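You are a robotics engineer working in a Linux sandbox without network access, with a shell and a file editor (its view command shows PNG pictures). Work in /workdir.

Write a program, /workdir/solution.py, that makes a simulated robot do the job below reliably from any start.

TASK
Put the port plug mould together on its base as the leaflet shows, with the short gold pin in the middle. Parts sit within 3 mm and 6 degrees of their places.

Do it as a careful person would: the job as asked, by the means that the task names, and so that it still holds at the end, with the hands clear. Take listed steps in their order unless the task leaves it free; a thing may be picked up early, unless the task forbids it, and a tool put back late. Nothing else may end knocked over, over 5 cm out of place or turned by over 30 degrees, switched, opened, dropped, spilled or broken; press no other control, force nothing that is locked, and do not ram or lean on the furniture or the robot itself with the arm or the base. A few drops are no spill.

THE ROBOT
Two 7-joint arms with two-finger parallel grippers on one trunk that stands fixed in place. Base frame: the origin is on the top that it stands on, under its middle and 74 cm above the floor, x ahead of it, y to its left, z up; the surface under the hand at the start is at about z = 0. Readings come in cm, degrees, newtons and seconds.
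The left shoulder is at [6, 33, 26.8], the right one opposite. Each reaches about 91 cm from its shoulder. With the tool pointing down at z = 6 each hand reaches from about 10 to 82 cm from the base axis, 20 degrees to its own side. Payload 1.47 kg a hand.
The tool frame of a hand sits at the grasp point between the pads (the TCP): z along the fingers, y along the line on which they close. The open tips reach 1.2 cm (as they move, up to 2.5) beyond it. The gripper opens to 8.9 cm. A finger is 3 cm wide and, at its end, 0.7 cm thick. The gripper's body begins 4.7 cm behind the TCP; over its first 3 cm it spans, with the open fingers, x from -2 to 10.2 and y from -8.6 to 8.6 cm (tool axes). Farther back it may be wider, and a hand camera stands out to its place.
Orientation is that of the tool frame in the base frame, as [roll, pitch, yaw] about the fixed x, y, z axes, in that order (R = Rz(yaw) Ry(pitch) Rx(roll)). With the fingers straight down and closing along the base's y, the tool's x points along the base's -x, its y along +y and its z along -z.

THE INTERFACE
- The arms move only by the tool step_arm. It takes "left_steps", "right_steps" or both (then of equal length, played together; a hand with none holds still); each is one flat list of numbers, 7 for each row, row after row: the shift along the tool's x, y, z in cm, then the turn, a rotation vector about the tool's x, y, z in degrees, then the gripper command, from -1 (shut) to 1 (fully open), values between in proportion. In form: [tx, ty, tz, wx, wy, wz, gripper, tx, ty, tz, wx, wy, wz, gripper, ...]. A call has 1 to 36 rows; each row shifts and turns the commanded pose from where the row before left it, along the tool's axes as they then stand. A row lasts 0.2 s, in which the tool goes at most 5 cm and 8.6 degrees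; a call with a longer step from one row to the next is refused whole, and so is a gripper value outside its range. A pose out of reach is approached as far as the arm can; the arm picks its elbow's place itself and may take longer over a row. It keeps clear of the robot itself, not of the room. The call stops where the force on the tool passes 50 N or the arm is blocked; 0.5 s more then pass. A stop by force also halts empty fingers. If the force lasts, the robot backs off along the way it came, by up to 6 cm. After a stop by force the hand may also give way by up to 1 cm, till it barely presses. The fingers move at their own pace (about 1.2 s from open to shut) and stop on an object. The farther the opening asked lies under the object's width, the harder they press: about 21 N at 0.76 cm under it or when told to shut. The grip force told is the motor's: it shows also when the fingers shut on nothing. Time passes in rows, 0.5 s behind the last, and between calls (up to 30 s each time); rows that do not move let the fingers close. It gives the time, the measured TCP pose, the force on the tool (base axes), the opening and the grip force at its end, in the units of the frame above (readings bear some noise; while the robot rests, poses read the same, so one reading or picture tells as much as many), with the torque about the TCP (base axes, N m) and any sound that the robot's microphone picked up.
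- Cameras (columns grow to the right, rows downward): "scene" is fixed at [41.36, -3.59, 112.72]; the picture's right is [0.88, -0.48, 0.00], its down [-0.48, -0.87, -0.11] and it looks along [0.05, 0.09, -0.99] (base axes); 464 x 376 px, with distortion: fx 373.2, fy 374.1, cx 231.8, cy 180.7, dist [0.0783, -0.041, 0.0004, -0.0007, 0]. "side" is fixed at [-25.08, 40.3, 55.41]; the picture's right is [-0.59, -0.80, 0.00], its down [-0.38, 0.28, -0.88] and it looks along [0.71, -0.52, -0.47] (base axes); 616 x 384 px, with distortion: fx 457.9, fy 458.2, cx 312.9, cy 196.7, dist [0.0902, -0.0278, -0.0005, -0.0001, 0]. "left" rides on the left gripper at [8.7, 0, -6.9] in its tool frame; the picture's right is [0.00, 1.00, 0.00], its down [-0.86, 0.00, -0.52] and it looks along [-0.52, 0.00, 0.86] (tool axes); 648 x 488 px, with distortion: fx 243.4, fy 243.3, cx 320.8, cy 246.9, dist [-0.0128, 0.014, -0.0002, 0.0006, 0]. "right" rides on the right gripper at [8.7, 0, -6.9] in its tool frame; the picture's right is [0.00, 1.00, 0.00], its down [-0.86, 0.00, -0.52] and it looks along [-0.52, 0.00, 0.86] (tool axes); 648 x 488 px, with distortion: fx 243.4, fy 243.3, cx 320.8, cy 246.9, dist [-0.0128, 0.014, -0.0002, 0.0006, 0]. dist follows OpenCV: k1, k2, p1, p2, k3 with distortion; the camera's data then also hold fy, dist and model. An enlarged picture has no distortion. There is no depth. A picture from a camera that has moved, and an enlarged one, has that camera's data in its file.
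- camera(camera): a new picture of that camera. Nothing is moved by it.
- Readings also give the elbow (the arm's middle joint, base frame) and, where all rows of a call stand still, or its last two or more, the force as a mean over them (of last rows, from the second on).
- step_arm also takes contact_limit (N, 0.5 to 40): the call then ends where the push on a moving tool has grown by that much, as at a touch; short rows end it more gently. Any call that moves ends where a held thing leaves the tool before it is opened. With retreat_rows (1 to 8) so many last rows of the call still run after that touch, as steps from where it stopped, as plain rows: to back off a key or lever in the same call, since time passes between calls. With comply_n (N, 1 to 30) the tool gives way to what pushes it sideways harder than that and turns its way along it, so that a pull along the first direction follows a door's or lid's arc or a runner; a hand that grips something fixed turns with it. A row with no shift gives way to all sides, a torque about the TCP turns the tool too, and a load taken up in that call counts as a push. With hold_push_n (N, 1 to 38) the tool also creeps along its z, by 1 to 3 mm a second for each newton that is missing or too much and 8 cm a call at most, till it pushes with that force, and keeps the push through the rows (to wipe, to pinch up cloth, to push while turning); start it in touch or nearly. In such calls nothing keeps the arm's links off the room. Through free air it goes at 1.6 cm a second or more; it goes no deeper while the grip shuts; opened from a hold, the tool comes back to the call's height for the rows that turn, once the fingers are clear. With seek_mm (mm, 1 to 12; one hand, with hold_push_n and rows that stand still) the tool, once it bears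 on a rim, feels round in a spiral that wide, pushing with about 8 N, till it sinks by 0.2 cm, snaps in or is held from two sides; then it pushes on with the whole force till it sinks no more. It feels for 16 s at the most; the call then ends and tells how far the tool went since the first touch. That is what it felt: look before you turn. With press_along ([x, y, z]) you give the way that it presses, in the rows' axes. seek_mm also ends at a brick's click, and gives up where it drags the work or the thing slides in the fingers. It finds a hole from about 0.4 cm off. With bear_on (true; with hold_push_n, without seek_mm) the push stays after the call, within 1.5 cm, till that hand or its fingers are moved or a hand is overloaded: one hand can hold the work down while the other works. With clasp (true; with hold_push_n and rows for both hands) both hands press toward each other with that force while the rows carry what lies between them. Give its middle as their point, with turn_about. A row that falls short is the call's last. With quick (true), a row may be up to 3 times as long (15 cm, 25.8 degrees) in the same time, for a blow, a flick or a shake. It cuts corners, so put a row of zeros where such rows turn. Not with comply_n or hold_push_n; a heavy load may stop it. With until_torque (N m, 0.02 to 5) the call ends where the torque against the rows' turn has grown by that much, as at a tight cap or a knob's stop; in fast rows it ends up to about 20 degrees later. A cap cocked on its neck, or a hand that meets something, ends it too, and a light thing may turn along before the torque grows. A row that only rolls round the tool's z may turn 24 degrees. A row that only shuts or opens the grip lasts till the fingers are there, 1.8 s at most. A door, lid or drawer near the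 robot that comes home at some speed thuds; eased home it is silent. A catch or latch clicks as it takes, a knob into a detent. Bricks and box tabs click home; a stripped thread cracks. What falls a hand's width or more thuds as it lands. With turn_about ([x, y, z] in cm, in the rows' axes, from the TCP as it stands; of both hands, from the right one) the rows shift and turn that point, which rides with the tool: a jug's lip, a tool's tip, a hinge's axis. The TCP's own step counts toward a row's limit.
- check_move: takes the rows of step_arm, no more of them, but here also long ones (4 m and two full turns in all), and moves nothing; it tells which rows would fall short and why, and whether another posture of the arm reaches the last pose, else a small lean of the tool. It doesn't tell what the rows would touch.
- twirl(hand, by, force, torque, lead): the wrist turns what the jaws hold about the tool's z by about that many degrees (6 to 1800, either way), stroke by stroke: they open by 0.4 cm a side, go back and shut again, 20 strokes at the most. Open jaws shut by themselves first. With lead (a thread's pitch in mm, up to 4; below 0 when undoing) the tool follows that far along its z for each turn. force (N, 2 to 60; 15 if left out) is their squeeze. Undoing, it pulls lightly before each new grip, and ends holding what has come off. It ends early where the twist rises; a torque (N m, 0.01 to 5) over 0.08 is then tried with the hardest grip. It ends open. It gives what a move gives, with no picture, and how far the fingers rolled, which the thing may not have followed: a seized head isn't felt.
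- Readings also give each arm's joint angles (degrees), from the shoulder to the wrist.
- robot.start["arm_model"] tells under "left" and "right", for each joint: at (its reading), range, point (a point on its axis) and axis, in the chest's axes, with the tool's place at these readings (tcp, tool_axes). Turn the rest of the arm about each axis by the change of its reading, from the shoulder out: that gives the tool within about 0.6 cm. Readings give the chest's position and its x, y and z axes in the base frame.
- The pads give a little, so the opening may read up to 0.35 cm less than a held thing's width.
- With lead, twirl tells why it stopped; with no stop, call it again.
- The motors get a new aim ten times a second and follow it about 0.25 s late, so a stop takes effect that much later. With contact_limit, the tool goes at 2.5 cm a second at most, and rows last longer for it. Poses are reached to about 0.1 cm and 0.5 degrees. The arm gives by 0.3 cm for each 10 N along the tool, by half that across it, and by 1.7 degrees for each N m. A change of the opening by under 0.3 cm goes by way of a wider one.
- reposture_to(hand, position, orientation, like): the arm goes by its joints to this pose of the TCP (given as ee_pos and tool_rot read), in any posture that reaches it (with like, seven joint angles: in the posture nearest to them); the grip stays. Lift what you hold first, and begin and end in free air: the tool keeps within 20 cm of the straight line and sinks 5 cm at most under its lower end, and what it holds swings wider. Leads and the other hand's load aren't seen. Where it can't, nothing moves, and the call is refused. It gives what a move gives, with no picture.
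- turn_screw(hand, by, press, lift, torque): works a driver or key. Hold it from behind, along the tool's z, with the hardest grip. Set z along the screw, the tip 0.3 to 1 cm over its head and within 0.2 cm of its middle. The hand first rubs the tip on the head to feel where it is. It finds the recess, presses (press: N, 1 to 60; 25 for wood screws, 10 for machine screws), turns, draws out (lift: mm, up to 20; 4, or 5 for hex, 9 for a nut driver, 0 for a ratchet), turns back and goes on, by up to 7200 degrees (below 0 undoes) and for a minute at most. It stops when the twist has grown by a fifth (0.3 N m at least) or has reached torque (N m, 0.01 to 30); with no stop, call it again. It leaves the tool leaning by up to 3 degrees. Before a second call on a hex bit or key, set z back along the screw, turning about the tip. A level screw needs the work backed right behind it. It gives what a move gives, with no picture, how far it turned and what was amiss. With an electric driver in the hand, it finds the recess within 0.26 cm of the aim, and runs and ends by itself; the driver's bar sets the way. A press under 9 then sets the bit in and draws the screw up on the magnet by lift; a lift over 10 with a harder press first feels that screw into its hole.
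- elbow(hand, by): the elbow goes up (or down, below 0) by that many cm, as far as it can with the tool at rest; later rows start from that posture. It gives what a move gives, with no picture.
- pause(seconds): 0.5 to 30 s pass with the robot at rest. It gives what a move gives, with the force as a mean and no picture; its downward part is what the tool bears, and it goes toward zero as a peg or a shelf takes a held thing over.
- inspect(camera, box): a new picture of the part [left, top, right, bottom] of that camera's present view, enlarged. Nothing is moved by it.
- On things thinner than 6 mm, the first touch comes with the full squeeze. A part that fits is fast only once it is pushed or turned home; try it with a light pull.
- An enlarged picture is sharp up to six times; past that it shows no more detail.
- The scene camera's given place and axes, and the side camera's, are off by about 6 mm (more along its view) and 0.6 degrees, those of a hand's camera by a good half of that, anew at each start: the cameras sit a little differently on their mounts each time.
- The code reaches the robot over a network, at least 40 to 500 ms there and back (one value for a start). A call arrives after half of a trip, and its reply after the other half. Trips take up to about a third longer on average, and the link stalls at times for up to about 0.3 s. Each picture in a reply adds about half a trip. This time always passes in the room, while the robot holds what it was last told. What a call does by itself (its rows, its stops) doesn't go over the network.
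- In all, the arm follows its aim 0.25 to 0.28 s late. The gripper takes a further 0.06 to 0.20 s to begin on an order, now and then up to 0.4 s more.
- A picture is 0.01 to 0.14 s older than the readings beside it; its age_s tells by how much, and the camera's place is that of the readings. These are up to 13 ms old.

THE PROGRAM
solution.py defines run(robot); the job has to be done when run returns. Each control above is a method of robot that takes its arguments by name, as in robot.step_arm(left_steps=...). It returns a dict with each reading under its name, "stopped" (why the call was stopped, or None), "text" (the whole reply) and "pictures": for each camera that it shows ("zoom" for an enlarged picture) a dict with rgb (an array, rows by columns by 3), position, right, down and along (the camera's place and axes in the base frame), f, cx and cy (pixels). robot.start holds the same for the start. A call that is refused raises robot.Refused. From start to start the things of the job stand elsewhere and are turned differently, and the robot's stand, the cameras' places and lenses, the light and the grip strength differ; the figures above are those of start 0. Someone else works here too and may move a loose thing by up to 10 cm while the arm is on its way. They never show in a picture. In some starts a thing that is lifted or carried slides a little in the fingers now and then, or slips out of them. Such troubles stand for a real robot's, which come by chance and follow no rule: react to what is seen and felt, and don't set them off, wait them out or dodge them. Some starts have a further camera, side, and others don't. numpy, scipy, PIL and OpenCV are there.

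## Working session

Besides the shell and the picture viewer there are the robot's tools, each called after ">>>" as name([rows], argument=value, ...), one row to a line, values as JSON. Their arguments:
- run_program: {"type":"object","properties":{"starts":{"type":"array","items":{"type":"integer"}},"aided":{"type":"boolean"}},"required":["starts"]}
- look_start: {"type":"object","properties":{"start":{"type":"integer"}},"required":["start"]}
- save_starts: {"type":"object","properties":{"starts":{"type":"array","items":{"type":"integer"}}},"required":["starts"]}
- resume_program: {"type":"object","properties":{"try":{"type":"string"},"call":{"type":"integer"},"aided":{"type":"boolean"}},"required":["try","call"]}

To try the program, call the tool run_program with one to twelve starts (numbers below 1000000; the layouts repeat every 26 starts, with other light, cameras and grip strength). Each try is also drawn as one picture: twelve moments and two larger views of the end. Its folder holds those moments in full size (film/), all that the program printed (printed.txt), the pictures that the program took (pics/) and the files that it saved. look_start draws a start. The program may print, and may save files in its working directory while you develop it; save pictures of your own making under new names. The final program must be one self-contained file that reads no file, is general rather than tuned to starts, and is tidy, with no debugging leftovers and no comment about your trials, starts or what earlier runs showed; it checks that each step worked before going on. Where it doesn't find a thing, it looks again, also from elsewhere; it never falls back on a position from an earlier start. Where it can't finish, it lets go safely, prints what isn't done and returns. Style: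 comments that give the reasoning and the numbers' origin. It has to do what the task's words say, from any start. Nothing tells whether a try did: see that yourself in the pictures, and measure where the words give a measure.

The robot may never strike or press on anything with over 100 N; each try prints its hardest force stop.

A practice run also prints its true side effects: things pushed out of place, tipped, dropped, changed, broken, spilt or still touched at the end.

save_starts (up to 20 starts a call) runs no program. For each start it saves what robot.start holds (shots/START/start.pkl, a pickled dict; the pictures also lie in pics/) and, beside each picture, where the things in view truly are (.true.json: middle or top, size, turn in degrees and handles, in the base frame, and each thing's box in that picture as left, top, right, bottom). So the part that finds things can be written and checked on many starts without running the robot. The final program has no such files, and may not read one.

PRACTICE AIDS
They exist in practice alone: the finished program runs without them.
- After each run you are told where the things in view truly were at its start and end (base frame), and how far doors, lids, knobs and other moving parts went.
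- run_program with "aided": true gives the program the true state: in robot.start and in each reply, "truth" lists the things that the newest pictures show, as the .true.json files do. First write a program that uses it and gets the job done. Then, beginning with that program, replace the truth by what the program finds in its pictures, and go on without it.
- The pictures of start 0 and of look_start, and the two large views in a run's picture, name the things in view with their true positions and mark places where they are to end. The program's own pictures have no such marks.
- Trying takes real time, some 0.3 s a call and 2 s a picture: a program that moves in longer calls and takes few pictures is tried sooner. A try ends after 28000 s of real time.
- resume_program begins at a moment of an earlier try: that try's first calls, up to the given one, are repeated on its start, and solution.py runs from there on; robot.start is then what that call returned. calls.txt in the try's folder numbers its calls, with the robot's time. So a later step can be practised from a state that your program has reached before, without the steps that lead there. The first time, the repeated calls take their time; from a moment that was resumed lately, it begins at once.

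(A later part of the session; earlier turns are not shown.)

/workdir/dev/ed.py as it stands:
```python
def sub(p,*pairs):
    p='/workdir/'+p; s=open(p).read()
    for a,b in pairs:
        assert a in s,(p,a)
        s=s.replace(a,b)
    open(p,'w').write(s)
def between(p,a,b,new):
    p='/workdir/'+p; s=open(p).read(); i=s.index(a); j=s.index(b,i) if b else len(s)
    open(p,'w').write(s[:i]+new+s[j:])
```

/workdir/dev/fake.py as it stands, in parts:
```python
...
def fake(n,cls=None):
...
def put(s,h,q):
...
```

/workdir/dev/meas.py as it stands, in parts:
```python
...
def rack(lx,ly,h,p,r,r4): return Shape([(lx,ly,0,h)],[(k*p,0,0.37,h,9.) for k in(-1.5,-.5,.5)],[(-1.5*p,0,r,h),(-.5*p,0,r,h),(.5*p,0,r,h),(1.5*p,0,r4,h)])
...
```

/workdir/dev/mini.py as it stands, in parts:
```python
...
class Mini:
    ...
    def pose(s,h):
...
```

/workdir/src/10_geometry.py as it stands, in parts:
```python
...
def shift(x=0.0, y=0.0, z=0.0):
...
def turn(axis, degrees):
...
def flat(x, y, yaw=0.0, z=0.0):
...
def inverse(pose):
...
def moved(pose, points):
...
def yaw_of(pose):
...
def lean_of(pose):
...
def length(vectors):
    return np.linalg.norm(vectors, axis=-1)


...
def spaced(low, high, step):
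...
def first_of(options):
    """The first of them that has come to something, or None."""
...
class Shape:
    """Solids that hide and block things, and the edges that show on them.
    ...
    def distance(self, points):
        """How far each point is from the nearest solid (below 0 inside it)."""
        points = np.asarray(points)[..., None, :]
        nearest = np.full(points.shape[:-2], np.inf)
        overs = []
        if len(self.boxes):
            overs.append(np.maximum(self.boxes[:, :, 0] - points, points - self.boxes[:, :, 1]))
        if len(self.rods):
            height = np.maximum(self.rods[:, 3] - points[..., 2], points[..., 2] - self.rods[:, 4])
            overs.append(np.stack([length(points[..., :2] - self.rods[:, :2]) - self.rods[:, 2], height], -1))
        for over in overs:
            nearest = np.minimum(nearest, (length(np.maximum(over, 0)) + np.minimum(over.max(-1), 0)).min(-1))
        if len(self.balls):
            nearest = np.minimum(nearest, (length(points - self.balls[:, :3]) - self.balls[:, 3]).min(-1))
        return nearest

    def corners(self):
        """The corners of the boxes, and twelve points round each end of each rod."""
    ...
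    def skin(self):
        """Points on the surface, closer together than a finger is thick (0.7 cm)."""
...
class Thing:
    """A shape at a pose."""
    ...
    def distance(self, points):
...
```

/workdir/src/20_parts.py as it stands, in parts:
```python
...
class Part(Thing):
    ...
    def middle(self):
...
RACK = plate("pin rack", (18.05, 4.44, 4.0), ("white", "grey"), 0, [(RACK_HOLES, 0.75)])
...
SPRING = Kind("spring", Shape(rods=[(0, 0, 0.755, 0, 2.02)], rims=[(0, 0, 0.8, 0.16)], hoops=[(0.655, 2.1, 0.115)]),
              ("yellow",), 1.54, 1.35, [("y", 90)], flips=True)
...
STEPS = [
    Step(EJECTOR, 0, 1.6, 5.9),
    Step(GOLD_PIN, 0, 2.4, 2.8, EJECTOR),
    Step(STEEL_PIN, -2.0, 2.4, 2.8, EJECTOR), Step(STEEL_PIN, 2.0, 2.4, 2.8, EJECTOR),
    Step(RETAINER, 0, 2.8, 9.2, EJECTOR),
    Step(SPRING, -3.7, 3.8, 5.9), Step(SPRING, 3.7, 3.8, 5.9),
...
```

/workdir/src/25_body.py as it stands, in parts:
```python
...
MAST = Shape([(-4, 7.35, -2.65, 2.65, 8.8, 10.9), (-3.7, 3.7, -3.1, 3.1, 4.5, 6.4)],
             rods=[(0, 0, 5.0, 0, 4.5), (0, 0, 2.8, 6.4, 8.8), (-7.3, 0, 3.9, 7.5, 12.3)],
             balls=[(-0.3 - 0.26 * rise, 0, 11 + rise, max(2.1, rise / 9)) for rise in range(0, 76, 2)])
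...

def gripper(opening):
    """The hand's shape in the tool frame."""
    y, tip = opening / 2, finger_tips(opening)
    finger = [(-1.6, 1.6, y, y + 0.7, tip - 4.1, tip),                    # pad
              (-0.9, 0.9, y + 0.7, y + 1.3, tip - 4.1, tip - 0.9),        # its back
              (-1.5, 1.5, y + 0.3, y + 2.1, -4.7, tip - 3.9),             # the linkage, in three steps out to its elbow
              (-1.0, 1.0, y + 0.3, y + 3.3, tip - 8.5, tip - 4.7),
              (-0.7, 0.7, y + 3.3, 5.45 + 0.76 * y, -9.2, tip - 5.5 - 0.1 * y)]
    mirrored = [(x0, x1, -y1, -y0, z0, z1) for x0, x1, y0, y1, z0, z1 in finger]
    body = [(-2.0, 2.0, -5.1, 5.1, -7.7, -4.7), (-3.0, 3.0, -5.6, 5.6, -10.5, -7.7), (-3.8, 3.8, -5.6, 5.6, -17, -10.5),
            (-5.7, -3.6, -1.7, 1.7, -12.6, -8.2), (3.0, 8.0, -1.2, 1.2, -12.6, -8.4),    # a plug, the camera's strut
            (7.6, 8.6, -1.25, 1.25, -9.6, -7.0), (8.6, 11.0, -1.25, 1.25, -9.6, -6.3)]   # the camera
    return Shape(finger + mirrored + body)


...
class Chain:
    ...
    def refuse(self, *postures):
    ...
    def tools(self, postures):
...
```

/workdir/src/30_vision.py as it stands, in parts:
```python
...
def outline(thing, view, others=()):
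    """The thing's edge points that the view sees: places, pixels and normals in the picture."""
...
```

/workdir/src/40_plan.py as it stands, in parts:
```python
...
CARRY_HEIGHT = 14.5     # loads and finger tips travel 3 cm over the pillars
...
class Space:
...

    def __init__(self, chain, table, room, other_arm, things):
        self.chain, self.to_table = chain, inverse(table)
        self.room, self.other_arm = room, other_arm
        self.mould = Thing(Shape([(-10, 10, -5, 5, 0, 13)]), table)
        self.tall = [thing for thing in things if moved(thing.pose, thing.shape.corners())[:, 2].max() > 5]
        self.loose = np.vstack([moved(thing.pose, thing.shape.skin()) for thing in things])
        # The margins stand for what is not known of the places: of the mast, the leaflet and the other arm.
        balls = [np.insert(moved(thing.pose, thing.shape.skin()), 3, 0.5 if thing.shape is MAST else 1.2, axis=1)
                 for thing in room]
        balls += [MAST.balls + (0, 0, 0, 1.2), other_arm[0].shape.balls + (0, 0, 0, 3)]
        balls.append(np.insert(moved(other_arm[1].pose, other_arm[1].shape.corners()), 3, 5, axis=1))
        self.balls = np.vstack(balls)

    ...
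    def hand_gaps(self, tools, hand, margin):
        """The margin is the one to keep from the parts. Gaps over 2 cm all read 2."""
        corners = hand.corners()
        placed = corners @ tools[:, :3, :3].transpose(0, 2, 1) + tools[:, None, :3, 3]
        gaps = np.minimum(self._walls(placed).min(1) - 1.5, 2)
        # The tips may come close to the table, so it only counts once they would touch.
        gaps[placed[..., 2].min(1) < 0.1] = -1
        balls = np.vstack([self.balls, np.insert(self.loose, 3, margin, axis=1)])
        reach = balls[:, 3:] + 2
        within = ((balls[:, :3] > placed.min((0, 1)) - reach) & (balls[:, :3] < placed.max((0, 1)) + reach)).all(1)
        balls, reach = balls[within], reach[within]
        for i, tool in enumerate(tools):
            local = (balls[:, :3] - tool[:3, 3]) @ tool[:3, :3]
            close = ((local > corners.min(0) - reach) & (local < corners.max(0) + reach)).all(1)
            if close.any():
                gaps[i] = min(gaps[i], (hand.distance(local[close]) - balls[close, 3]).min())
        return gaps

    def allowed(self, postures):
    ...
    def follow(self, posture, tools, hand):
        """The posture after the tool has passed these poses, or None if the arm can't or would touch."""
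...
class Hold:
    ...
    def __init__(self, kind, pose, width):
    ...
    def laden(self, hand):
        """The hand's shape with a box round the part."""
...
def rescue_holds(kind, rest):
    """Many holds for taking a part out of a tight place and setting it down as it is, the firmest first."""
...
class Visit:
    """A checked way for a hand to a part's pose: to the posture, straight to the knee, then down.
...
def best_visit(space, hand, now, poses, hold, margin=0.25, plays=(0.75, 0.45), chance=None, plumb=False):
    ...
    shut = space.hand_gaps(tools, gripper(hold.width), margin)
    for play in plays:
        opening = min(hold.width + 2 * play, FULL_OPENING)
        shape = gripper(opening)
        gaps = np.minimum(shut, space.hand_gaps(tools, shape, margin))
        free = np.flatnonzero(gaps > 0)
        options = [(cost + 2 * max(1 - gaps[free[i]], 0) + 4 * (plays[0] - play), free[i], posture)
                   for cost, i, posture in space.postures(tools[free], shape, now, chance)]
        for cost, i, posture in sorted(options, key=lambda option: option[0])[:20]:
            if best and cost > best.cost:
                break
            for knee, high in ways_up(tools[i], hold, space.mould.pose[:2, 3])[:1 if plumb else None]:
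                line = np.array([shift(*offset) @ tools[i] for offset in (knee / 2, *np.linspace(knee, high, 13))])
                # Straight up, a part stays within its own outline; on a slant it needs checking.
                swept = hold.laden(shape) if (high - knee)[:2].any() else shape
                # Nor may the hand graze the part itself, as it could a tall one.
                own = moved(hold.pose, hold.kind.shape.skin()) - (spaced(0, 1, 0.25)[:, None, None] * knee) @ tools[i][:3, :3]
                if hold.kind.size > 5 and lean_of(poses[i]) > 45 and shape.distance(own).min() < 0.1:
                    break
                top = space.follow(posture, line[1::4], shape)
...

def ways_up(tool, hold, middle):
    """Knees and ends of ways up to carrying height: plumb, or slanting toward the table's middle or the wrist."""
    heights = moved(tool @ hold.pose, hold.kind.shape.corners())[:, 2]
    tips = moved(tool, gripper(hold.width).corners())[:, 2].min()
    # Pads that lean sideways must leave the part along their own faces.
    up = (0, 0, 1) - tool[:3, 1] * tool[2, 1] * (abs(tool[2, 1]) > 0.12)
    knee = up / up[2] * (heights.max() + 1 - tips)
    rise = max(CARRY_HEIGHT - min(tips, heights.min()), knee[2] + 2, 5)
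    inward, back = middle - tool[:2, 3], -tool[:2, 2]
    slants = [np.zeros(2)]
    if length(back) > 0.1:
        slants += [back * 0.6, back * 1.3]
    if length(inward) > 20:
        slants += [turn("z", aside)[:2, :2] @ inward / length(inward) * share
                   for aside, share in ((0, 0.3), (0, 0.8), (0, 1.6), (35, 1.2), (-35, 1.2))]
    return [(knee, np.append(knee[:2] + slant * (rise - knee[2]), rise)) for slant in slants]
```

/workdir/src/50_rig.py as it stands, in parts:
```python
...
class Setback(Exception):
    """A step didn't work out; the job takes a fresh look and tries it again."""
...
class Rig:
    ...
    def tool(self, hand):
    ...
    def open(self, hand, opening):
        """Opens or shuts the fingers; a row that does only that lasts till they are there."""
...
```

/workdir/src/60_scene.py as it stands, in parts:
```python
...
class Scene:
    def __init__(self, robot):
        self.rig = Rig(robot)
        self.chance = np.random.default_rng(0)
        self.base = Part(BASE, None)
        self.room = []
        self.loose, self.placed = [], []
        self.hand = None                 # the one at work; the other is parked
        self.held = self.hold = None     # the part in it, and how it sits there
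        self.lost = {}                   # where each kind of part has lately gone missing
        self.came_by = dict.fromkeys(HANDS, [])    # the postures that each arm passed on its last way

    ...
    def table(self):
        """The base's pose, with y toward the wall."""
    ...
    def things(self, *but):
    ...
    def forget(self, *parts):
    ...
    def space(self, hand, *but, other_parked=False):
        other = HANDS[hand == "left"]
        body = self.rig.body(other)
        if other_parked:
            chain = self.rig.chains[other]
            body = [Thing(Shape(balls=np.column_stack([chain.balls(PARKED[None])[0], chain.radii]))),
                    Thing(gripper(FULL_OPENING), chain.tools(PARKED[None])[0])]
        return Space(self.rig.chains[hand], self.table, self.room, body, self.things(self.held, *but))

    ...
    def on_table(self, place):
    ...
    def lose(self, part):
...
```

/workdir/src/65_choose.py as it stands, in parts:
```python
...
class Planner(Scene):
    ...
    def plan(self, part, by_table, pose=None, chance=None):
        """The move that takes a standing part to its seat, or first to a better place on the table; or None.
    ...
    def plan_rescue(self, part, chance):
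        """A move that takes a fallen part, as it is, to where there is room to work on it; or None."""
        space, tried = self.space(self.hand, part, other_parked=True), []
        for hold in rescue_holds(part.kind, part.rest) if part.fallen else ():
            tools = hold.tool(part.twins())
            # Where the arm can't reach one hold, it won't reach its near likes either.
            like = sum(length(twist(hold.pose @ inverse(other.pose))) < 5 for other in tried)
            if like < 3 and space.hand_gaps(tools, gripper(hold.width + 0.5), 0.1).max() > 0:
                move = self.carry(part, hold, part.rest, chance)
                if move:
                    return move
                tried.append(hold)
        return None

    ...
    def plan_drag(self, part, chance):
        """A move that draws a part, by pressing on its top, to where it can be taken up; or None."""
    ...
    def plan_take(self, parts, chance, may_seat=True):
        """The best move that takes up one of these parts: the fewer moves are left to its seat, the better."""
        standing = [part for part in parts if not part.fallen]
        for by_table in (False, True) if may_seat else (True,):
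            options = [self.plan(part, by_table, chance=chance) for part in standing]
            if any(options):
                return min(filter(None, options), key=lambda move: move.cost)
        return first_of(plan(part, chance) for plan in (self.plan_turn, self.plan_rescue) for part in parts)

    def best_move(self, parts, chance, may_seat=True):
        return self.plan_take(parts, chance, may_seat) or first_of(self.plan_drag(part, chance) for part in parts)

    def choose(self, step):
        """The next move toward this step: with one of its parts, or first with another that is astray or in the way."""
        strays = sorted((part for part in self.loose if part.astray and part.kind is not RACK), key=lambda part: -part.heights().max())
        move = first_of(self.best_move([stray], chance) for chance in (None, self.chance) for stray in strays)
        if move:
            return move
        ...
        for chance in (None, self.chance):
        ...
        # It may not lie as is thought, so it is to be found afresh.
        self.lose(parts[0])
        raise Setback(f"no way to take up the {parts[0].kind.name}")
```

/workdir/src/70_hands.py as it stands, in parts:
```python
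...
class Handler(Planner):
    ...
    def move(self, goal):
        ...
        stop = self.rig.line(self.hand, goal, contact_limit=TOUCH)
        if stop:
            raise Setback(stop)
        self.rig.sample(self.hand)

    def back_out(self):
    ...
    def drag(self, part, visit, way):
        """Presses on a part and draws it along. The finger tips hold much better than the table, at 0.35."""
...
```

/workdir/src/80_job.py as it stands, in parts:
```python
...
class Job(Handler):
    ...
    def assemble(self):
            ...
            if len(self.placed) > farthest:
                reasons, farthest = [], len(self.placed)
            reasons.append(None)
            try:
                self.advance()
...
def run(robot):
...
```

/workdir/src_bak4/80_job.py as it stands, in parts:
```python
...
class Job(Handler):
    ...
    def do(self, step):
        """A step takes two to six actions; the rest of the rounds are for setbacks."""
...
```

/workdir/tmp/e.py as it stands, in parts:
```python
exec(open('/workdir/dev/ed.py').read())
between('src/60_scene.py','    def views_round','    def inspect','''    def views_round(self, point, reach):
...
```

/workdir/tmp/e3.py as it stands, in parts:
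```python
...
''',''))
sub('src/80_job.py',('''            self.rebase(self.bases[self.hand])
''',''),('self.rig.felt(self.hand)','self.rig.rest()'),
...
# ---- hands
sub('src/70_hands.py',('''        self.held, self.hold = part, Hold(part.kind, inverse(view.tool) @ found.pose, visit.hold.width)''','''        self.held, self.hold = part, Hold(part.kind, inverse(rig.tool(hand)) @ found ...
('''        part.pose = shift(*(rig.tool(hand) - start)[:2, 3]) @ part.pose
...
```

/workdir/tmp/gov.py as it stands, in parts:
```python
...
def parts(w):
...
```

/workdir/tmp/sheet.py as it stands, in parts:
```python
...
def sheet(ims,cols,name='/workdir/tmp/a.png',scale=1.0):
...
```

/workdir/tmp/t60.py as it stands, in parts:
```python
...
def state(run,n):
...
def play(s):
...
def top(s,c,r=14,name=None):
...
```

```bash
cd /workdir && export OMP_NUM_THREADS=1; ls runs/026_start2010/*.pkl; cat > tmp/t64.py <<'EOF'
src=open('/workdir/tmp/t60.py').read().split("if __name__")[0]; exec(src)
s=state('026_start2010',391); p=[q for q in s.loose if q.kind is SPRING][0]; rack=[q for q in s.loose if q.kind is RACK][0]
print(p.middle,p.foot,rack.pose[:3,3],yaw_of(rack.pose),rack.distance(moved(p.pose,p.shape.skin())).min())
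m=s.choose(STEPS[len(s.placed)]); v=m.up; T=v.hold.tool(v.pose); print(v.knee,v.high,v.opening,T[:3,3])
sp=s.space('left',p,other_parked=True); line=np.array([shift(*o)@T for o in np.linspace(v.knee,v.high,61)[:16]])
print(sp.hand_gaps(line,gripper(v.opening),0).round(2))
sheet([top(s,p.middle)],1,scale=0.7)
EOF
python3 tmp/t64.py
```

```text
runs/026_start2010/state0357.pkl
runs/026_start2010/state0374.pkl
runs/026_start2010/state0391.pkl
[73.773  7.345  1.234] 0.12425282856241782 [65.022  0.383 -0.03 ] 33.229175016599235 1.3676631508989257
[0.   0.   2.85] [-3.336 -0.908 14.376] 3.01 [73.687  8.546  2.831]
[ 0.14  0.13  0.11  0.05 -0.01  0.18  0.37  0.56  0.75  0.95  1.14  1.33  1.52  1.71  1.91  2.  ]
```

View /workdir/tmp/a.png

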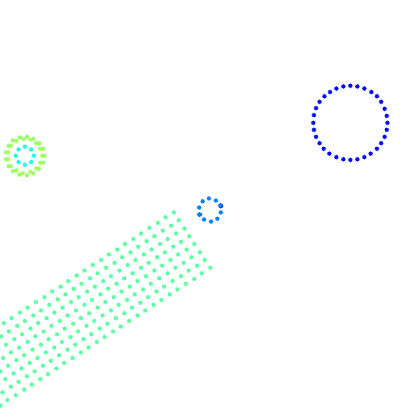

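```bash
cd /workdir && export OMP_NUM_THREADS=1; cat > tmp/t63.py <<'EOF'
# a standing part moved by 5..10 cm, preferring tight places
src=open('/workdir/tmp/t60.py').read().split("if __name__")[0]; exec(src)
def scenario(seed):
    rng=np.random.default_rng(seed); n=int(rng.integers(26)); s=fake(n); k=int(rng.choice([0,4,5,6,7,8,9,10,11,12,13,14,15]))
    for step in STEPS[:k]:
        c=[p for p in s.loose if p.kind is step.kind]; s.forget(c[rng.integers(len(c))]); s.placed.append(Part(step.kind,s.table@shift(step.x,0,step.foot),step.foot))
    kind=STEPS[k].kind; same=[p for p in s.loose if p.kind is kind]; p=same[0]; s.forget(*same)
    if len(same)>1: s.placed.append(Part(kind,s.table@shift(STEPS[k].x,0,STEPS[k].foot),STEPS[k].foot))
    sh=np.array([c.shoulder[:2] for c in s.rig.chains.values()]); best=None; got=0
    feet=[Thing(Shape(rods=[(*c,12,0,30)])) for c in sh]
    for _ in range(300):
        a=rng.uniform(0,7); d=rng.uniform(5,10); q=Part(kind,shift(d*np.cos(a),d*np.sin(a))@p.pose@turn('z',rng.uniform(-10,10))); sk=moved(q.pose,kind.shape.skin())
        gap=min(t.distance(sk).min() for t in s.things()+s.room+feet); far=length(sh-q.middle[:2]).min()
        if gap>0.8 and s.on_table(sk).all():
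            got+=1; score=min(gap,(84-far)/3)
            if best is None or score<best[0]: best=(score,q,gap,far)
            if got>=3: break
    if best is None: best=(0,p,-1,0)
    s.loose.append(best[1]); s.hand='right'
    return s,n,k,best[1],best[2],best[3]
if __name__=='__main__':
  for seed in eval(sys.argv[1]):
    s,n,k,q,gap,far=scenario(seed); near=min(s.things(q)+s.room,key=lambda t:t.distance(moved(q.pose,q.shape.skin())).min())
    print(seed,f'L{n} {q.kind.name} ({q.middle[0]:.1f},{q.middle[1]:.1f}) gap {gap:.1f} to {near.kind.name if hasattr(near,"kind") else "mast" if near.shape is MAST else "leaflet"} far {far:.0f}',play(s),flush=True)
EOF
cat > tmp/prof.py <<'EOF'
import cProfile,pstats
src=open('/workdir/tmp/t60.py').read().split("if __name__")[0]; exec(src)
s=state('026_start2010',391); p=[q for q in s.loose if q.kind is SPRING][0]; s.forget(p); s.loose.append(Part(SPRING,flat(73.75,7.35)))
cProfile.run('print(play(s))','/tmp/p.out'); pstats.Stats('/tmp/p.out').sort_stats('cumtime').print_stats(22)
EOF
(timeout 280 python3 tmp/t63.py "range(0,70)" > tmp/mv_a.txt 2>&1 &) ; python3 tmp/prof.py | cut -c1-140 | tail -32; timeout 240 python3 tmp/t63.py "range(70,140)" > tmp/mv_b.txt 2>&1; sleep 20; cat tmp/mv_a.txt tmp/mv_b.txt | wc -l; grep -hE "NONE|LOOP" tmp/mv_a.txt tmp/mv_b.txt
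```

```text
Tue Dec 22 19:07:21 2026    /tmp/p.out

         2766500 function calls (2766480 primitive calls) in 14.657 seconds

   Ordered by: cumulative time
   List reduced from 263 to 22 due to restriction <22>

   ncalls  tottime  percall  cumtime  percall filename:lineno(function)
        1    0.000    0.000   14.657   14.657 {built-in method builtins.exec}
        1    0.000    0.000   14.657   14.657 <string>:1(<module>)
        1    0.000    0.000   14.657   14.657 <string>:8(play)
        1    0.000    0.000   14.657   14.657 /workdir/src/65_choose.py:173(choose)
       10    0.000    0.000   14.655    1.465 /workdir/src/65_choose.py:170(best_move)
       10    0.000    0.000   14.654    1.465 /workdir/src/65_choose.py:161(plan_take)
       20    0.012    0.001   14.619    0.731 /workdir/src/65_choose.py:74(plan)
      400    0.008    0.000   14.507    0.036 /workdir/src/65_choose.py:22(visit)
      400    0.048    0.000   13.357    0.033 /workdir/src/40_plan.py:334(best_visit)
     1080    2.052    0.002   12.327    0.011 /workdir/src/40_plan.py:49(hand_gaps)
     9669    2.554    0.000    8.165    0.001 /workdir/src/10_geometry.py:168(distance)
    93391    6.005    0.000    6.005    0.000 {method 'reduce' of 'numpy.ufunc' objects}
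    27597    0.027    0.000    3.655    0.000 {method 'max' of 'numpy.ndarray' objects}
    10793    0.029    0.000    1.765    0.000 /workdir/src/10_geometry.py:72(length)
     8368    0.090    0.000    1.629    0.000 /workdir/src/10_geometry.py:184(corners)
    25509    0.095    0.000    1.504    0.000 /workdir/src/10_geometry.py:76(grid)
      410    0.011    0.000    1.137    0.003 /workdir/src/60_scene.py:45(space)
      410    0.037    0.000    0.902    0.002 /workdir/src/40_plan.py:17(__init__)


121
2 L21 spring (90.7,4.1) gap 7.5 to locating ring far 89  NONE 6s
```

```bash
cd /workdir && export OMP_NUM_THREADS=1; python3 - <<'EOF'
exec(open('dev/ed.py').read())
sub('src/10_geometry.py',("""    return np.linalg.norm(vectors, axis=-1)
""","""    return np.sqrt(np.einsum("...i,...i", vectors, vectors))
"""),
("""        points = np.asarray(points)[..., None, :]
        nearest = np.full(points.shape[:-2], np.inf)
        overs = []
        if len(self.boxes):
            overs.append(np.maximum(self.boxes[:, :, 0] - points, points - self.boxes[:, :, 1]))
        if len(self.rods):
            height = np.maximum(self.rods[:, 3] - points[..., 2], points[..., 2] - self.rods[:, 4])
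            overs.append(np.stack([length(points[..., :2] - self.rods[:, :2]) - self.rods[:, 2], height], -1))
        for over in overs:
            nearest = np.minimum(nearest, (length(np.maximum(over, 0)) + np.minimum(over.max(-1), 0)).min(-1))
""","""        points = np.asarray(points)[..., None, :]
        nearest, overs = np.full(points.shape[:-2], np.inf), []
        if len(self.boxes):
            overs.append([np.maximum(self.boxes[:, i, 0] - points[..., i], points[..., i] - self.boxes[:, i, 1]) for i in range(3)])
        if len(self.rods):
            height = np.maximum(self.rods[:, 3] - points[..., 2], points[..., 2] - self.rods[:, 4])
            overs.append([length(points[..., :2] - self.rods[:, :2]) - self.rods[:, 2], height])
        for over in map(np.array, overs):
            nearest = np.minimum(nearest, (np.sqrt((np.maximum(over, 0) ** 2).sum(0)) + np.minimum(over.max(0), 0)).min(-1))
"""))
sub('src/25_body.py',("def gripper(opening):","@functools.lru_cache(256)\ndef gripper(opening):"))
sub('src/40_plan.py',("""    def __init__(self, chain, table, room, other_arm, things):
        self.chain, self.to_table = chain, inverse(table)
        self.room, self.other_arm = room, other_arm
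""","""    def __init__(self, chain, table, room, other_arm, things, touches):
        self.chain, self.to_table = chain, inverse(table)
        self.room, self.other_arm, self.touches = room, other_arm, touches
"""),
("""        gaps[placed[..., 2].min(1) < 0.1] = -1
""","""        gaps[placed[..., 2].min(1) < 0.1] = -1
        # Within 0.6 cm and 12 degrees of a pose in which it has met something, the hand would do so again.
        for touch in self.touches:
            gaps[(length((tools - touch)[:, :3].transpose(0, 2, 1)) < (0.2, 0.2, 0.2, 0.6)).all(1)] = -1
"""))
between('src/40_plan.py',"            for knee, high in ways_up(tools[i]","def ways_up",'''            if i not in ways:
                ways[i] = list(free_ways_up(space, tools[i], hold, shape, margin, plumb))
            for knee, high in ways[i]:
                top = space.follow(posture, [shift(*offset) @ tools[i] for offset in np.linspace(knee, high, 4)], shape)
                if top is not None:
                    best = Visit(cost, hand, poses[i], hold, opening, top, high, knee)
                    break
    return best


''')
sub('src/40_plan.py',("""        for cost, i, posture in sorted(options, key=lambda option: option[0])[:20]:""","""        ways = {}
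        for cost, i, posture in sorted(options, key=lambda option: option[0])[:20]:"""))
s=open('src/40_plan.py').read(); s=s[:s.index('def ways_up')]+'''def free_ways_up(space, tool, hold, shape, margin, plumb):
    """Knees and ends of ways up to carrying height: plumb, or slanting toward the table's middle or the wrist."""
    pose = tool @ hold.pose
    heights = moved(pose, hold.kind.shape.corners())[:, 2]
    tips = moved(tool, gripper(hold.width).corners())[:, 2].min()
    # Pads that lean sideways must leave the part along their own faces.
    up = (0, 0, 1) - tool[:3, 1] * tool[2, 1] * (abs(tool[2, 1]) > 0.12)
    low = up / up[2] * (heights.max() + 1 - tips)

    def gaps(shape, start, end):
        return space.hand_gaps(np.array([shift(*offset) @ tool for offset in start + spaced(0, 1, 0.6 / length(end - start))[:, None] * (end - start)]), shape, margin)

    # The hand must not graze the part itself, as it could a tall one.
    own = moved(hold.pose, hold.kind.shape.skin()) - (spaced(0, 1, 0.25)[:, None, None] * low) @ tool[:3, :3]
    if hold.kind.size > 5 and lean_of(pose) > 45 and shape.distance(own).min() < 0.1:
        return
    inward, back = space.mould.pose[:2, 3] - tool[:2, 3], -tool[:2, 2]
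    slants = [np.zeros(2)]
    if length(back) > 0.1 and not plumb:
        slants += [back * 0.6, back * 1.3]
    if length(inward) > 20 and not plumb:
        slants += [turn("z", aside)[:2, :2] @ inward / length(inward) * share
                   for aside, share in ((0, 0.3), (0, 0.8), (0, 1.6), (35, 1.2), (-35, 1.2))]
    # A knee that is 3 cm higher lets a slanting way pass over the rack or a spacer block.
    for knee in (low, low + (0, 0, 3)):
        if gaps(shape, np.zeros(3), knee).min() <= 0:
            return
        rise = max(CARRY_HEIGHT - min(tips, heights.min()), knee[2] + 2, 5)
        for slant in list(slants):
            high = np.append(knee[:2] + slant * (rise - knee[2]), rise)
            # Straight up, a part stays within its own outline. On a slant it doesn't, and the arm strays by 3 mm more.
            clear = gaps(hold.laden(shape), knee, high) if slant.any() else gaps(shape, knee, high)
            if (clear > np.minimum(0.15 * np.arange(len(clear)), 0.3) * slant.any()).all():
                slants = [other for other in slants if other is not slant]
                yield knee, high
        if not slants:
            return
'''
open('src/40_plan.py','w').write(s)
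sub('src/60_scene.py',("""        self.came_by = dict""","""        self.touches = []                # the tool poses in which a hand has lately met something unforeseen
        self.came_by = dict"""),("self.things(self.held, *but))","self.things(self.held, *but), self.touches)"))
sub('src/65_choose.py',("""        \"\"\"A move that takes a fallen part, as it is, to where there is room to work on it; or None.\"\"\"""","""        \"\"\"A move that takes a part, as it is and by any hold, to where there is room to work on it; or None.\"\"\""""),
("for hold in rescue_holds(part.kind, part.rest) if part.fallen else ():","for hold in rescue_holds(part.kind, part.rest):"),
("""        return first_of(plan(part, chance) for plan in (self.plan_turn, self.plan_rescue) for part in parts)
""","""        return first_of(plan(part, chance) for plan in (self.plan_turn, self.plan_rescue) for part in parts if part.fallen)
"""),
("""        return self.plan_take(parts, chance, may_seat) or first_of(self.plan_drag(part, chance) for part in parts)
""","""        \"\"\"A take-up, or else a drag. With chance it is the last resort, in which a poor hold on a standing part will do.\"\"\"
        return (self.plan_take(parts, chance, may_seat) or first_of(self.plan_drag(part, chance) for part in parts)
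                or first_of(self.plan_rescue(part, chance) for part in parts if chance and not part.fallen))
"""),
("""        self.lose(parts[0])
""","""        self.lose(parts[0])
        self.touches.clear()
"""))
sub('src/70_hands.py',("""        if stop:
            raise Setback(stop)
        self.rig.sample""","""        if stop:
            self.touches += [self.rig.tool(self.hand)] * (self.held is None)
            raise Setback(stop)
        self.rig.sample"""))
sub('src/80_job.py',("""                reasons, farthest = [], len(self.placed)
""","""                reasons, farthest = [], len(self.placed)
                self.touches.clear()
"""))
EOF
sed -n '/^def best_visit/,$p' src/40_plan.py | head -42; python3 tmp/prof.py | cut -c1-140 | head -20; python3 tmp/t64.py
```

```text
def best_visit(space, hand, now, poses, hold, margin=0.25, plays=(0.75, 0.45), chance=None, plumb=False):
    """The best of the part's poses at which this hand can take it up or set it down, or None.

    plays are the gaps to try between each open pad and the part.
    """
    best = None
    poses, tools = np.array(poses), np.array([hold.tool(pose) for pose in poses])
    within = length(tools[:, :3, 3] - WRIST * tools[:, :3, 2] - space.chain.shoulder) < WRIST_REACH
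    if not within.any():
        return None
    poses, tools = poses[within], tools[within]
    shut = space.hand_gaps(tools, gripper(hold.width), margin)
    for play in plays:
        opening = min(hold.width + 2 * play, FULL_OPENING)
        shape = gripper(opening)
        gaps = np.minimum(shut, space.hand_gaps(tools, shape, margin))
        free = np.flatnonzero(gaps > 0)
        options = [(cost + 2 * max(1 - gaps[free[i]], 0) + 4 * (plays[0] - play), free[i], posture)
                   for cost, i, posture in space.postures(tools[free], shape, now, chance)]
        ways = {}
        for cost, i, posture in sorted(options, key=lambda option: option[0])[:20]:
            if best and cost > best.cost:
                break
            if i not in ways:
                ways[i] = list(free_ways_up(space, tools[i], hold, shape, margin, plumb))
            for knee, high in ways[i]:
                top = space.follow(posture, [shift(*offset) @ tools[i] for offset in np.linspace(knee, high, 4)], shape)
                if top is not None:
                    best = Visit(cost, hand, poses[i], hold, opening, top, high, knee)
                    break
    return best


def free_ways_up(space, tool, hold, shape, margin, plumb):
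    """Knees and ends of ways up to carrying height: plumb, or slanting toward the table's middle or the wrist."""
    pose = tool @ hold.pose
    heights = moved(pose, hold.kind.shape.corners())[:, 2]
    tips = moved(tool, gripper(hold.width).corners())[:, 2].min()
    # Pads that lean sideways must leave the part along their own faces.
    up = (0, 0, 1) - tool[:3, 1] * tool[2, 1] * (abs(tool[2, 1]) > 0.12)
    low = up / up[2] * (heights.max() + 1 - tips)

 <put  l t15 w1.5 r0 t15 6s> <seat  l t0 w1.5 0s>
Tue Dec 22 19:12:11 2026    /tmp/p.out

         811970 function calls (811960 primitive calls) in 6.221 seconds

   Ordered by: cumulative time
   List reduced from 300 to 22 due to restriction <22>

   ncalls  tottime  percall  cumtime  percall filename:lineno(function)
        1    0.000    0.000    6.221    6.221 {built-in method builtins.exec}
        1    0.000    0.000    6.221    6.221 <string>:1(<module>)
        1    0.000    0.000    6.221    6.221 <string>:8(play)
        2    0.000    0.000    6.221    3.110 /workdir/src/65_choose.py:175(choose)
        7    0.000    0.000    6.218    0.888 /workdir/src/65_choose.py:170(best_move)
      262    0.005    0.000    5.940    0.023 /workdir/src/65_choose.py:22(visit)
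      262    0.038    0.000    5.424    0.021 /workdir/src/40_plan.py:337(best_visit)
       14    0.007    0.001    5.406    0.386 /workdir/src/65_choose.py:74(plan)
        7    0.000    0.000    4.982    0.712 /workdir/src/65_choose.py:161(plan_take)
      727    1.576    0.002    4.233    0.006 /workdir/src/40_plan.py:49(hand_gaps)
     7140    1.447    0.000    1.996    0.000 /workdir/src/10_geometry.py:168(distance)
[73.773  7.345  1.234] 0.12425282856241782 [65.022  0.383 -0.03 ] 33.229175016599235 1.3676631508989257
[0.    0.    2.846] [ 0.     0.    14.376] 3.01 [74.374  7.757  3.161]
[1.67 1.72 1.77 1.82 1.87 1.92 1.96 2.   2.   2.   2.   2.   2.   2.   2.   2.  ]
```

```bash
cd /workdir && export OMP_NUM_THREADS=1; python3 - <<'EOF'
exec(open('dev/ed.py').read())
sub('src/40_plan.py',("""            if i not in ways:
                ways[i] = list(free_ways_up(space, tools[i], hold, shape, margin, plumb))
            for knee, high in ways[i]:
""","""            # The hand's free ways are the same for all postures, so they are worked out only once.
            ways[i], free_ways = itertools.tee(ways.get(i) or free_ways_up(space, tools[i], hold, shape, margin, plumb))
            for knee, high in free_ways:
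"""),
("""        reach = balls[:, 3:] + 2
        within = ((balls[:, :3] > placed.min((0, 1)) - reach) & (balls[:, :3] < placed.max((0, 1)) + reach)).all(1)
        balls, reach = balls[within], reach[within]
        for i, tool in enumerate(tools):
            local = (balls[:, :3] - tool[:3, 3]) @ tool[:3, :3]
            close = ((local > corners.min(0) - reach) & (local < corners.max(0) + reach)).all(1)
            if close.any():
                gaps[i] = min(gaps[i], (hand.distance(local[close]) - balls[close, 3]).min())
        return gaps
""","""        around, own = (Shape([np.column_stack([points.min(0), points.max(0)])]) for points in (placed.reshape(-1, 3), corners))
        balls = balls[around.distance(balls[:, :3]) < balls[:, 3] + 2]
        for i, tool in enumerate(tools):
            local = (balls[:, :3] - tool[:3, 3]) @ tool[:3, :3]
            close = own.distance(local) < balls[:, 3] + gaps[i]
            if close.any():
                gaps[i] = min(gaps[i], (hand.distance(local[close]) - balls[close, 3]).min())
        return gaps
"""),
("""        return space.hand_gaps(np.array([shift(*offset) @ tool for offset in start + spaced(0, 1, 0.6 / length(end - start))[:, None] * (end - start)]), shape, margin)
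""","""        offsets = np.linspace(start, end, 2 + int(length(end - start) / 0.6))
        return space.hand_gaps(np.array([shift(*offset) @ tool for offset in offsets]), shape, margin)
"""),("for knee in (low, low + (0, 0, 3)):","for knee in (low, low * (1 + 3 / low[2])):"))
EOF
python3 tmp/prof.py | cut -c1-140 | head -20; cat tmp/t25.py
```

```text
 <put  l t15 w1.5 r0 t15 4s> <seat  l t0 w1.5 0s>
Tue Dec 22 19:13:32 2026    /tmp/p.out

         892907 function calls (892897 primitive calls) in 4.352 seconds

   Ordered by: cumulative time
   List reduced from 301 to 22 due to restriction <22>

   ncalls  tottime  percall  cumtime  percall filename:lineno(function)
        1    0.000    0.000    4.352    4.352 {built-in method builtins.exec}
        1    0.000    0.000    4.352    4.352 <string>:1(<module>)
        1    0.000    0.000    4.352    4.352 <string>:8(play)
        2    0.000    0.000    4.352    2.176 /workdir/src/65_choose.py:175(choose)
        7    0.000    0.000    4.349    0.621 /workdir/src/65_choose.py:170(best_move)
      262    0.004    0.000    4.136    0.016 /workdir/src/65_choose.py:22(visit)
       14    0.005    0.000    3.870    0.276 /workdir/src/65_choose.py:74(plan)
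      262    0.032    0.000    3.704    0.014 /workdir/src/40_plan.py:336(best_visit)
        7    0.000    0.000    3.607    0.515 /workdir/src/65_choose.py:161(plan_take)
      713    0.517    0.001    2.825    0.004 /workdir/src/40_plan.py:49(hand_gaps)
    14249    1.613    0.000    2.177    0.000 /workdir/src/10_geometry.py:168(distance)
exec(open('/workdir/dev/fake.py').read())
def log(*a): pass
def play(s,steps=STEPS):
    txt=''
    for step in steps:
        if not [p for p in s.loose if p.kind is step.kind]: txt+=f' [no {step.kind.name}]'
        else:
          for k in range(6):
            t1=time.time()
            try: m=s.choose(step)
            except Setback: part=[p for p in s.loose if p.kind is step.kind][0]; s.forget(part); txt+=f' <{step.kind.name}({part.pose[0,3]:.0f},{part.pose[1,3]:.0f},{wrapped(yaw_of(part.pose),180):.0f}) NONE>'; break
            part,up=m.part,m.up; h=up.hand; what='drag' if m.way is not None else 'put' if m.down else 'seat'
            if what!='seat' or tilt_of(up)>15: txt+=f' <{what} {part.kind.name}({part.pose[0,3]:.0f},{part.pose[1,3]:.0f}) {h[0]} t{tilt_of(up)} {time.time()-t1:.0f}s>'
            if s.hand and h!=s.hand:
                if s.space(s.hand).route(s.rig.posture(s.hand),PARKED,gripper(8.8),s.chance) is None: txt+=' NOPARK'
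                put(s,s.hand,PARKED)
            s.hand=h; t1=time.time()
            r1=s.space(h).route(s.rig.posture(h),up.posture,gripper(up.opening),s.chance); put(s,h,up.posture); r2=[]
            if what=='drag': part.pose=shift(*m.way)@part.pose
            else:
                s.forget(part); down=m.down or s.seat_visit(h,step,up.hold)
                r2=s.space(h).route(up.posture,down.posture,up.hold.laden(gripper(up.hold.width)),s.chance); put(s,h,down.posture)
                if m.down: s.loose.append(Part(part.kind,down.pose))
            if r1 is None or r2 is None: txt+=f' NOROUTE {step.kind.name} {r1 is None} {r2 is None}'
            elif len(r1)+len(r2)>5 or time.time()-t1>3: txt+=f' route {step.kind.name} {len(r1)} {len(r2)} {time.time()-t1:.0f}s'
            if what=='seat': break
        s.placed.append(Part(step.kind,s.table@shift(step.x,0,step.foot),step.foot))
    return txt
if __name__=='__main__':
  for n in map(int,sys.argv[1:]):
    t=time.time(); print(n,play(fake(n)),round(time.time()-t),flush=True)
```

```bash
cd /workdir && export OMP_NUM_THREADS=1; grep -n "itertools.tee\|own.distance(local)" src/40_plan.py; (timeout 560 python3 tmp/t25.py 0 2 4 6 8 10 12 14 16 18 20 22 24 > tmp/r_a.txt 2>&1 &) ; timeout 560 python3 tmp/t25.py 1 3 5 7 9 11 13 15 17 19 21 23 25 > tmp/r_b.txt 2>&1; while pgrep -f t25.py >/dev/null; do sleep 2; done; cat tmp/r_a.txt tmp/r_b.txt | sort -n | cut -c1-420
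```

```text
64:            close = own.distance(local) < balls[:, 3] + gaps[i]
360:            ways[i], free_ways = itertools.tee(ways.get(i) or free_ways_up(space, tools[i], hold, shape, margin, plumb))
0  <put cover plate(69,-4) l t15 4s> <drag ejector plate(85,-7) r t45 3s> <put ejector plate(75,-5) r t30 1s> 17
1  <drag ejector plate(3,-16) l t25 7s> <drag ejector plate(7,-11) l t25 6s> <put retainer plate(4,14) r t30 3s> 22
2  <seat spring(83,-9) r t32 1s> <put sprue bush(73,-6) r t15 4s> 12
3  <drag cavity plate(89,11) l t45 3s> 9
4  <drag ejector plate(0,21) r t52 20s> <drag cavity plate(5,-16) l t25 3s> <seat locating ring(86,10) l t45 0s> 29
5  <put sprue bush(8,-19) l t30 3s> 9
6  <drag ejector plate(87,6) l t45 4s> <put ejector plate(84,1) r t45 0s> <put core plate(73,-0) l t15 4s> <drag retainer plate(86,-18) r t25 2s> <put sprue bush(14,-26) r t30 2s> 18
7  <put retainer plate(14,4) l t45 1s> <seat spring(85,-2) r t32 0s> 8
8  <drag retainer plate(4,18) l t25 6s> <seat spring(82,7) l t32 0s> <seat locating ring(83,13) l t30 0s> 13
9  <put ejector plate(80,1) l t30 0s> <seat spring(7,3) l t32 2s> <put spacer block(12,-20) l t15 3s> <drag locating ring(4,-21) l t60 16s> NOROUTE locating ring True False route locating ring 5 1 3s 45
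10  <put retainer plate(82,7) l t30 1s> 8
11  <drag ejector plate(81,1) l t45 4s> <put ejector plate(75,1) r t30 1s> <seat spacer block(9,17) r t30 1s> 20
12  <drag retainer plate(88,-20) r t45 5s> <put retainer plate(83,-17) r t45 0s> <seat spring(33,-34) l t22 2s> 17
13  <put cover plate(69,2) l t0 6s> <drag retainer plate(88,-7) r t45 3s> <put retainer plate(79,-5) r t45 0s> 18
14  <put ejector plate(5,-13) l t30 3s> <seat locating ring(82,7) l t30 0s> 9
15  <put cover plate(72,2) l t15 5s> <drag retainer plate(89,-9) r t60 3s> <put retainer plate(78,-0) l t45 0s> 17
16  <put spacer block(8,-22) r t30 2s> 10
17  <drag ejector plate(83,8) l t25 2s> <put ejector plate(79,12) l t30 0s> <seat spring(-5,-18) l t32 5s> NOROUTE spring True True 21
18  <put core insert(6,-4) l t22 7s> 19
19  <put retainer plate(84,7) l t45 0s> <seat cover plate(84,-5) r t45 0s> 7
20  <seat spacer block(11,-20) l t30 1s> 8
21  <seat spring(86,7) l t32 0s> <seat locating ring(81,-1) l t30 0s> 6
22  <drag retainer plate(87,-4) r t45 2s> <put retainer plate(81,-3) l t45 0s> 9
23  <put retainer plate(86,-8) r t45 0s> 9
24  <seat spring(-8,6) l t32 3s> route spring 3 3 2s 13
25  <put ejector plate(80,6) l t30 1s> <put retainer plate(85,-19) r t60 0s> 7
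```

```bash
cd /workdir && export OMP_NUM_THREADS=1; python3 - <<'EOF'
s=open('tmp/t25.py').read()
s=s.replace("for k in range(6):","for k in range(16):")
s=s.replace("""gripper(up.opening),s.chance); put(s,h,up.posture); r2=[]""","""gripper(up.opening),s.chance); r2=[]
            if r1 is None: s.rig.chains[h].refuse(up.posture); txt+=f' NOIN{up.posture.round().astype(int).tolist()}'; continue
            put(s,h,up.posture)""")
open('tmp/t25.py','w').write(s)
EOF
python3 -c "
import pickle;B=pickle.load(open('/workdir/tmp/bases.pkl','rb'));print(sorted(B))"; (timeout 560 python3 tmp/t25.py 9 35 61 24 50 76 > tmp/r_a.txt 2>&1 &) ; timeout 560 python3 tmp/t25.py 17 43 69 5 31 57 18 44 70 > tmp/r_b.txt 2>&1; while pgrep -f t25.py >/dev/null; do sleep 2; done; cat tmp/r_a.txt tmp/r_b.txt | cut -c1-700
```

```text
[0, 1, 2, 3, 4, 5, 6, 7, 8, 9, 10, 11, 12, 13, 14, 15, 16, 17, 18, 19, 20, 21, 22, 23, 24, 25]
9  <put ejector plate(80,1) l t30 1s> <seat spring(7,3) l t32 1s> <put spacer block(12,-20) l t15 2s> <drag locating ring(4,-21) l t60 18s> NOIN[162, 46, -45, 89, -24, 80, 119] <drag locating ring(4,-21) l t52 16s> 55
Traceback (most recent call last):
  File "/workdir/tmp/t25.py", line 33, in <module>
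    t=time.time(); print(n,play(fake(n)),round(time.time()-t),flush=True)
                                ~~~~^^^
  File "<string>", line 7, in fake
KeyError: 35
17  <drag ejector plate(83,8) l t25 2s> <put ejector plate(79,12) l t30 0s> <seat spring(-5,-18) l t32 4s> NOIN[154, 68, -83, 72, 38, 104, -68] <seat spring(-5,-18) r t32 4s> NOIN[137, -22, 1, 147, -8, 86, -13] <seat spring(-5,-18) r t32 4s> NOIN[139, -7, 2, 133, -6, 85, -10] <seat spring(-5,-18) r t32 5s> NOIN[143, -25, 1, 150, -12, 85, -20] <seat spring(-5,-18) r t32 4s> NOROUTE spring False True 45
Traceback (most recent call last):
  File "/workdir/tmp/t25.py", line 33, in <module>
    t=time.time(); print(n,play(fake(n)),round(time.time()-t),flush=True)
                                ~~~~^^^
  File "<string>", line 7, in fake
KeyError: 43
```

```bash
cd /workdir; ls; wc -l src/*.py; ls runs | tail -15
```

```text
dev
pics
runs
shots
solution.py
src
src_bak1
src_bak2
src_bak3
src_bak4
src_bak5
src_bak6
src_bak7
src_bak8
start0
tmp
   217 src/10_geometry.py
   198 src/20_parts.py
   133 src/25_body.py
   362 src/30_vision.py
   174 src/35_hunt.py
   406 src/40_plan.py
   158 src/50_rig.py
   351 src/60_scene.py
   200 src/65_choose.py
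   246 src/70_hands.py
   138 src/80_job.py
  2583 total
025_start1061
025_start1062
025_start1063
026_start2002
026_start2003
026_start2005
026_start2006
026_start2007
026_start2008
026_start2010
026_start2011
026_start2013
026_start2014
026_start2020
026_start2022
```

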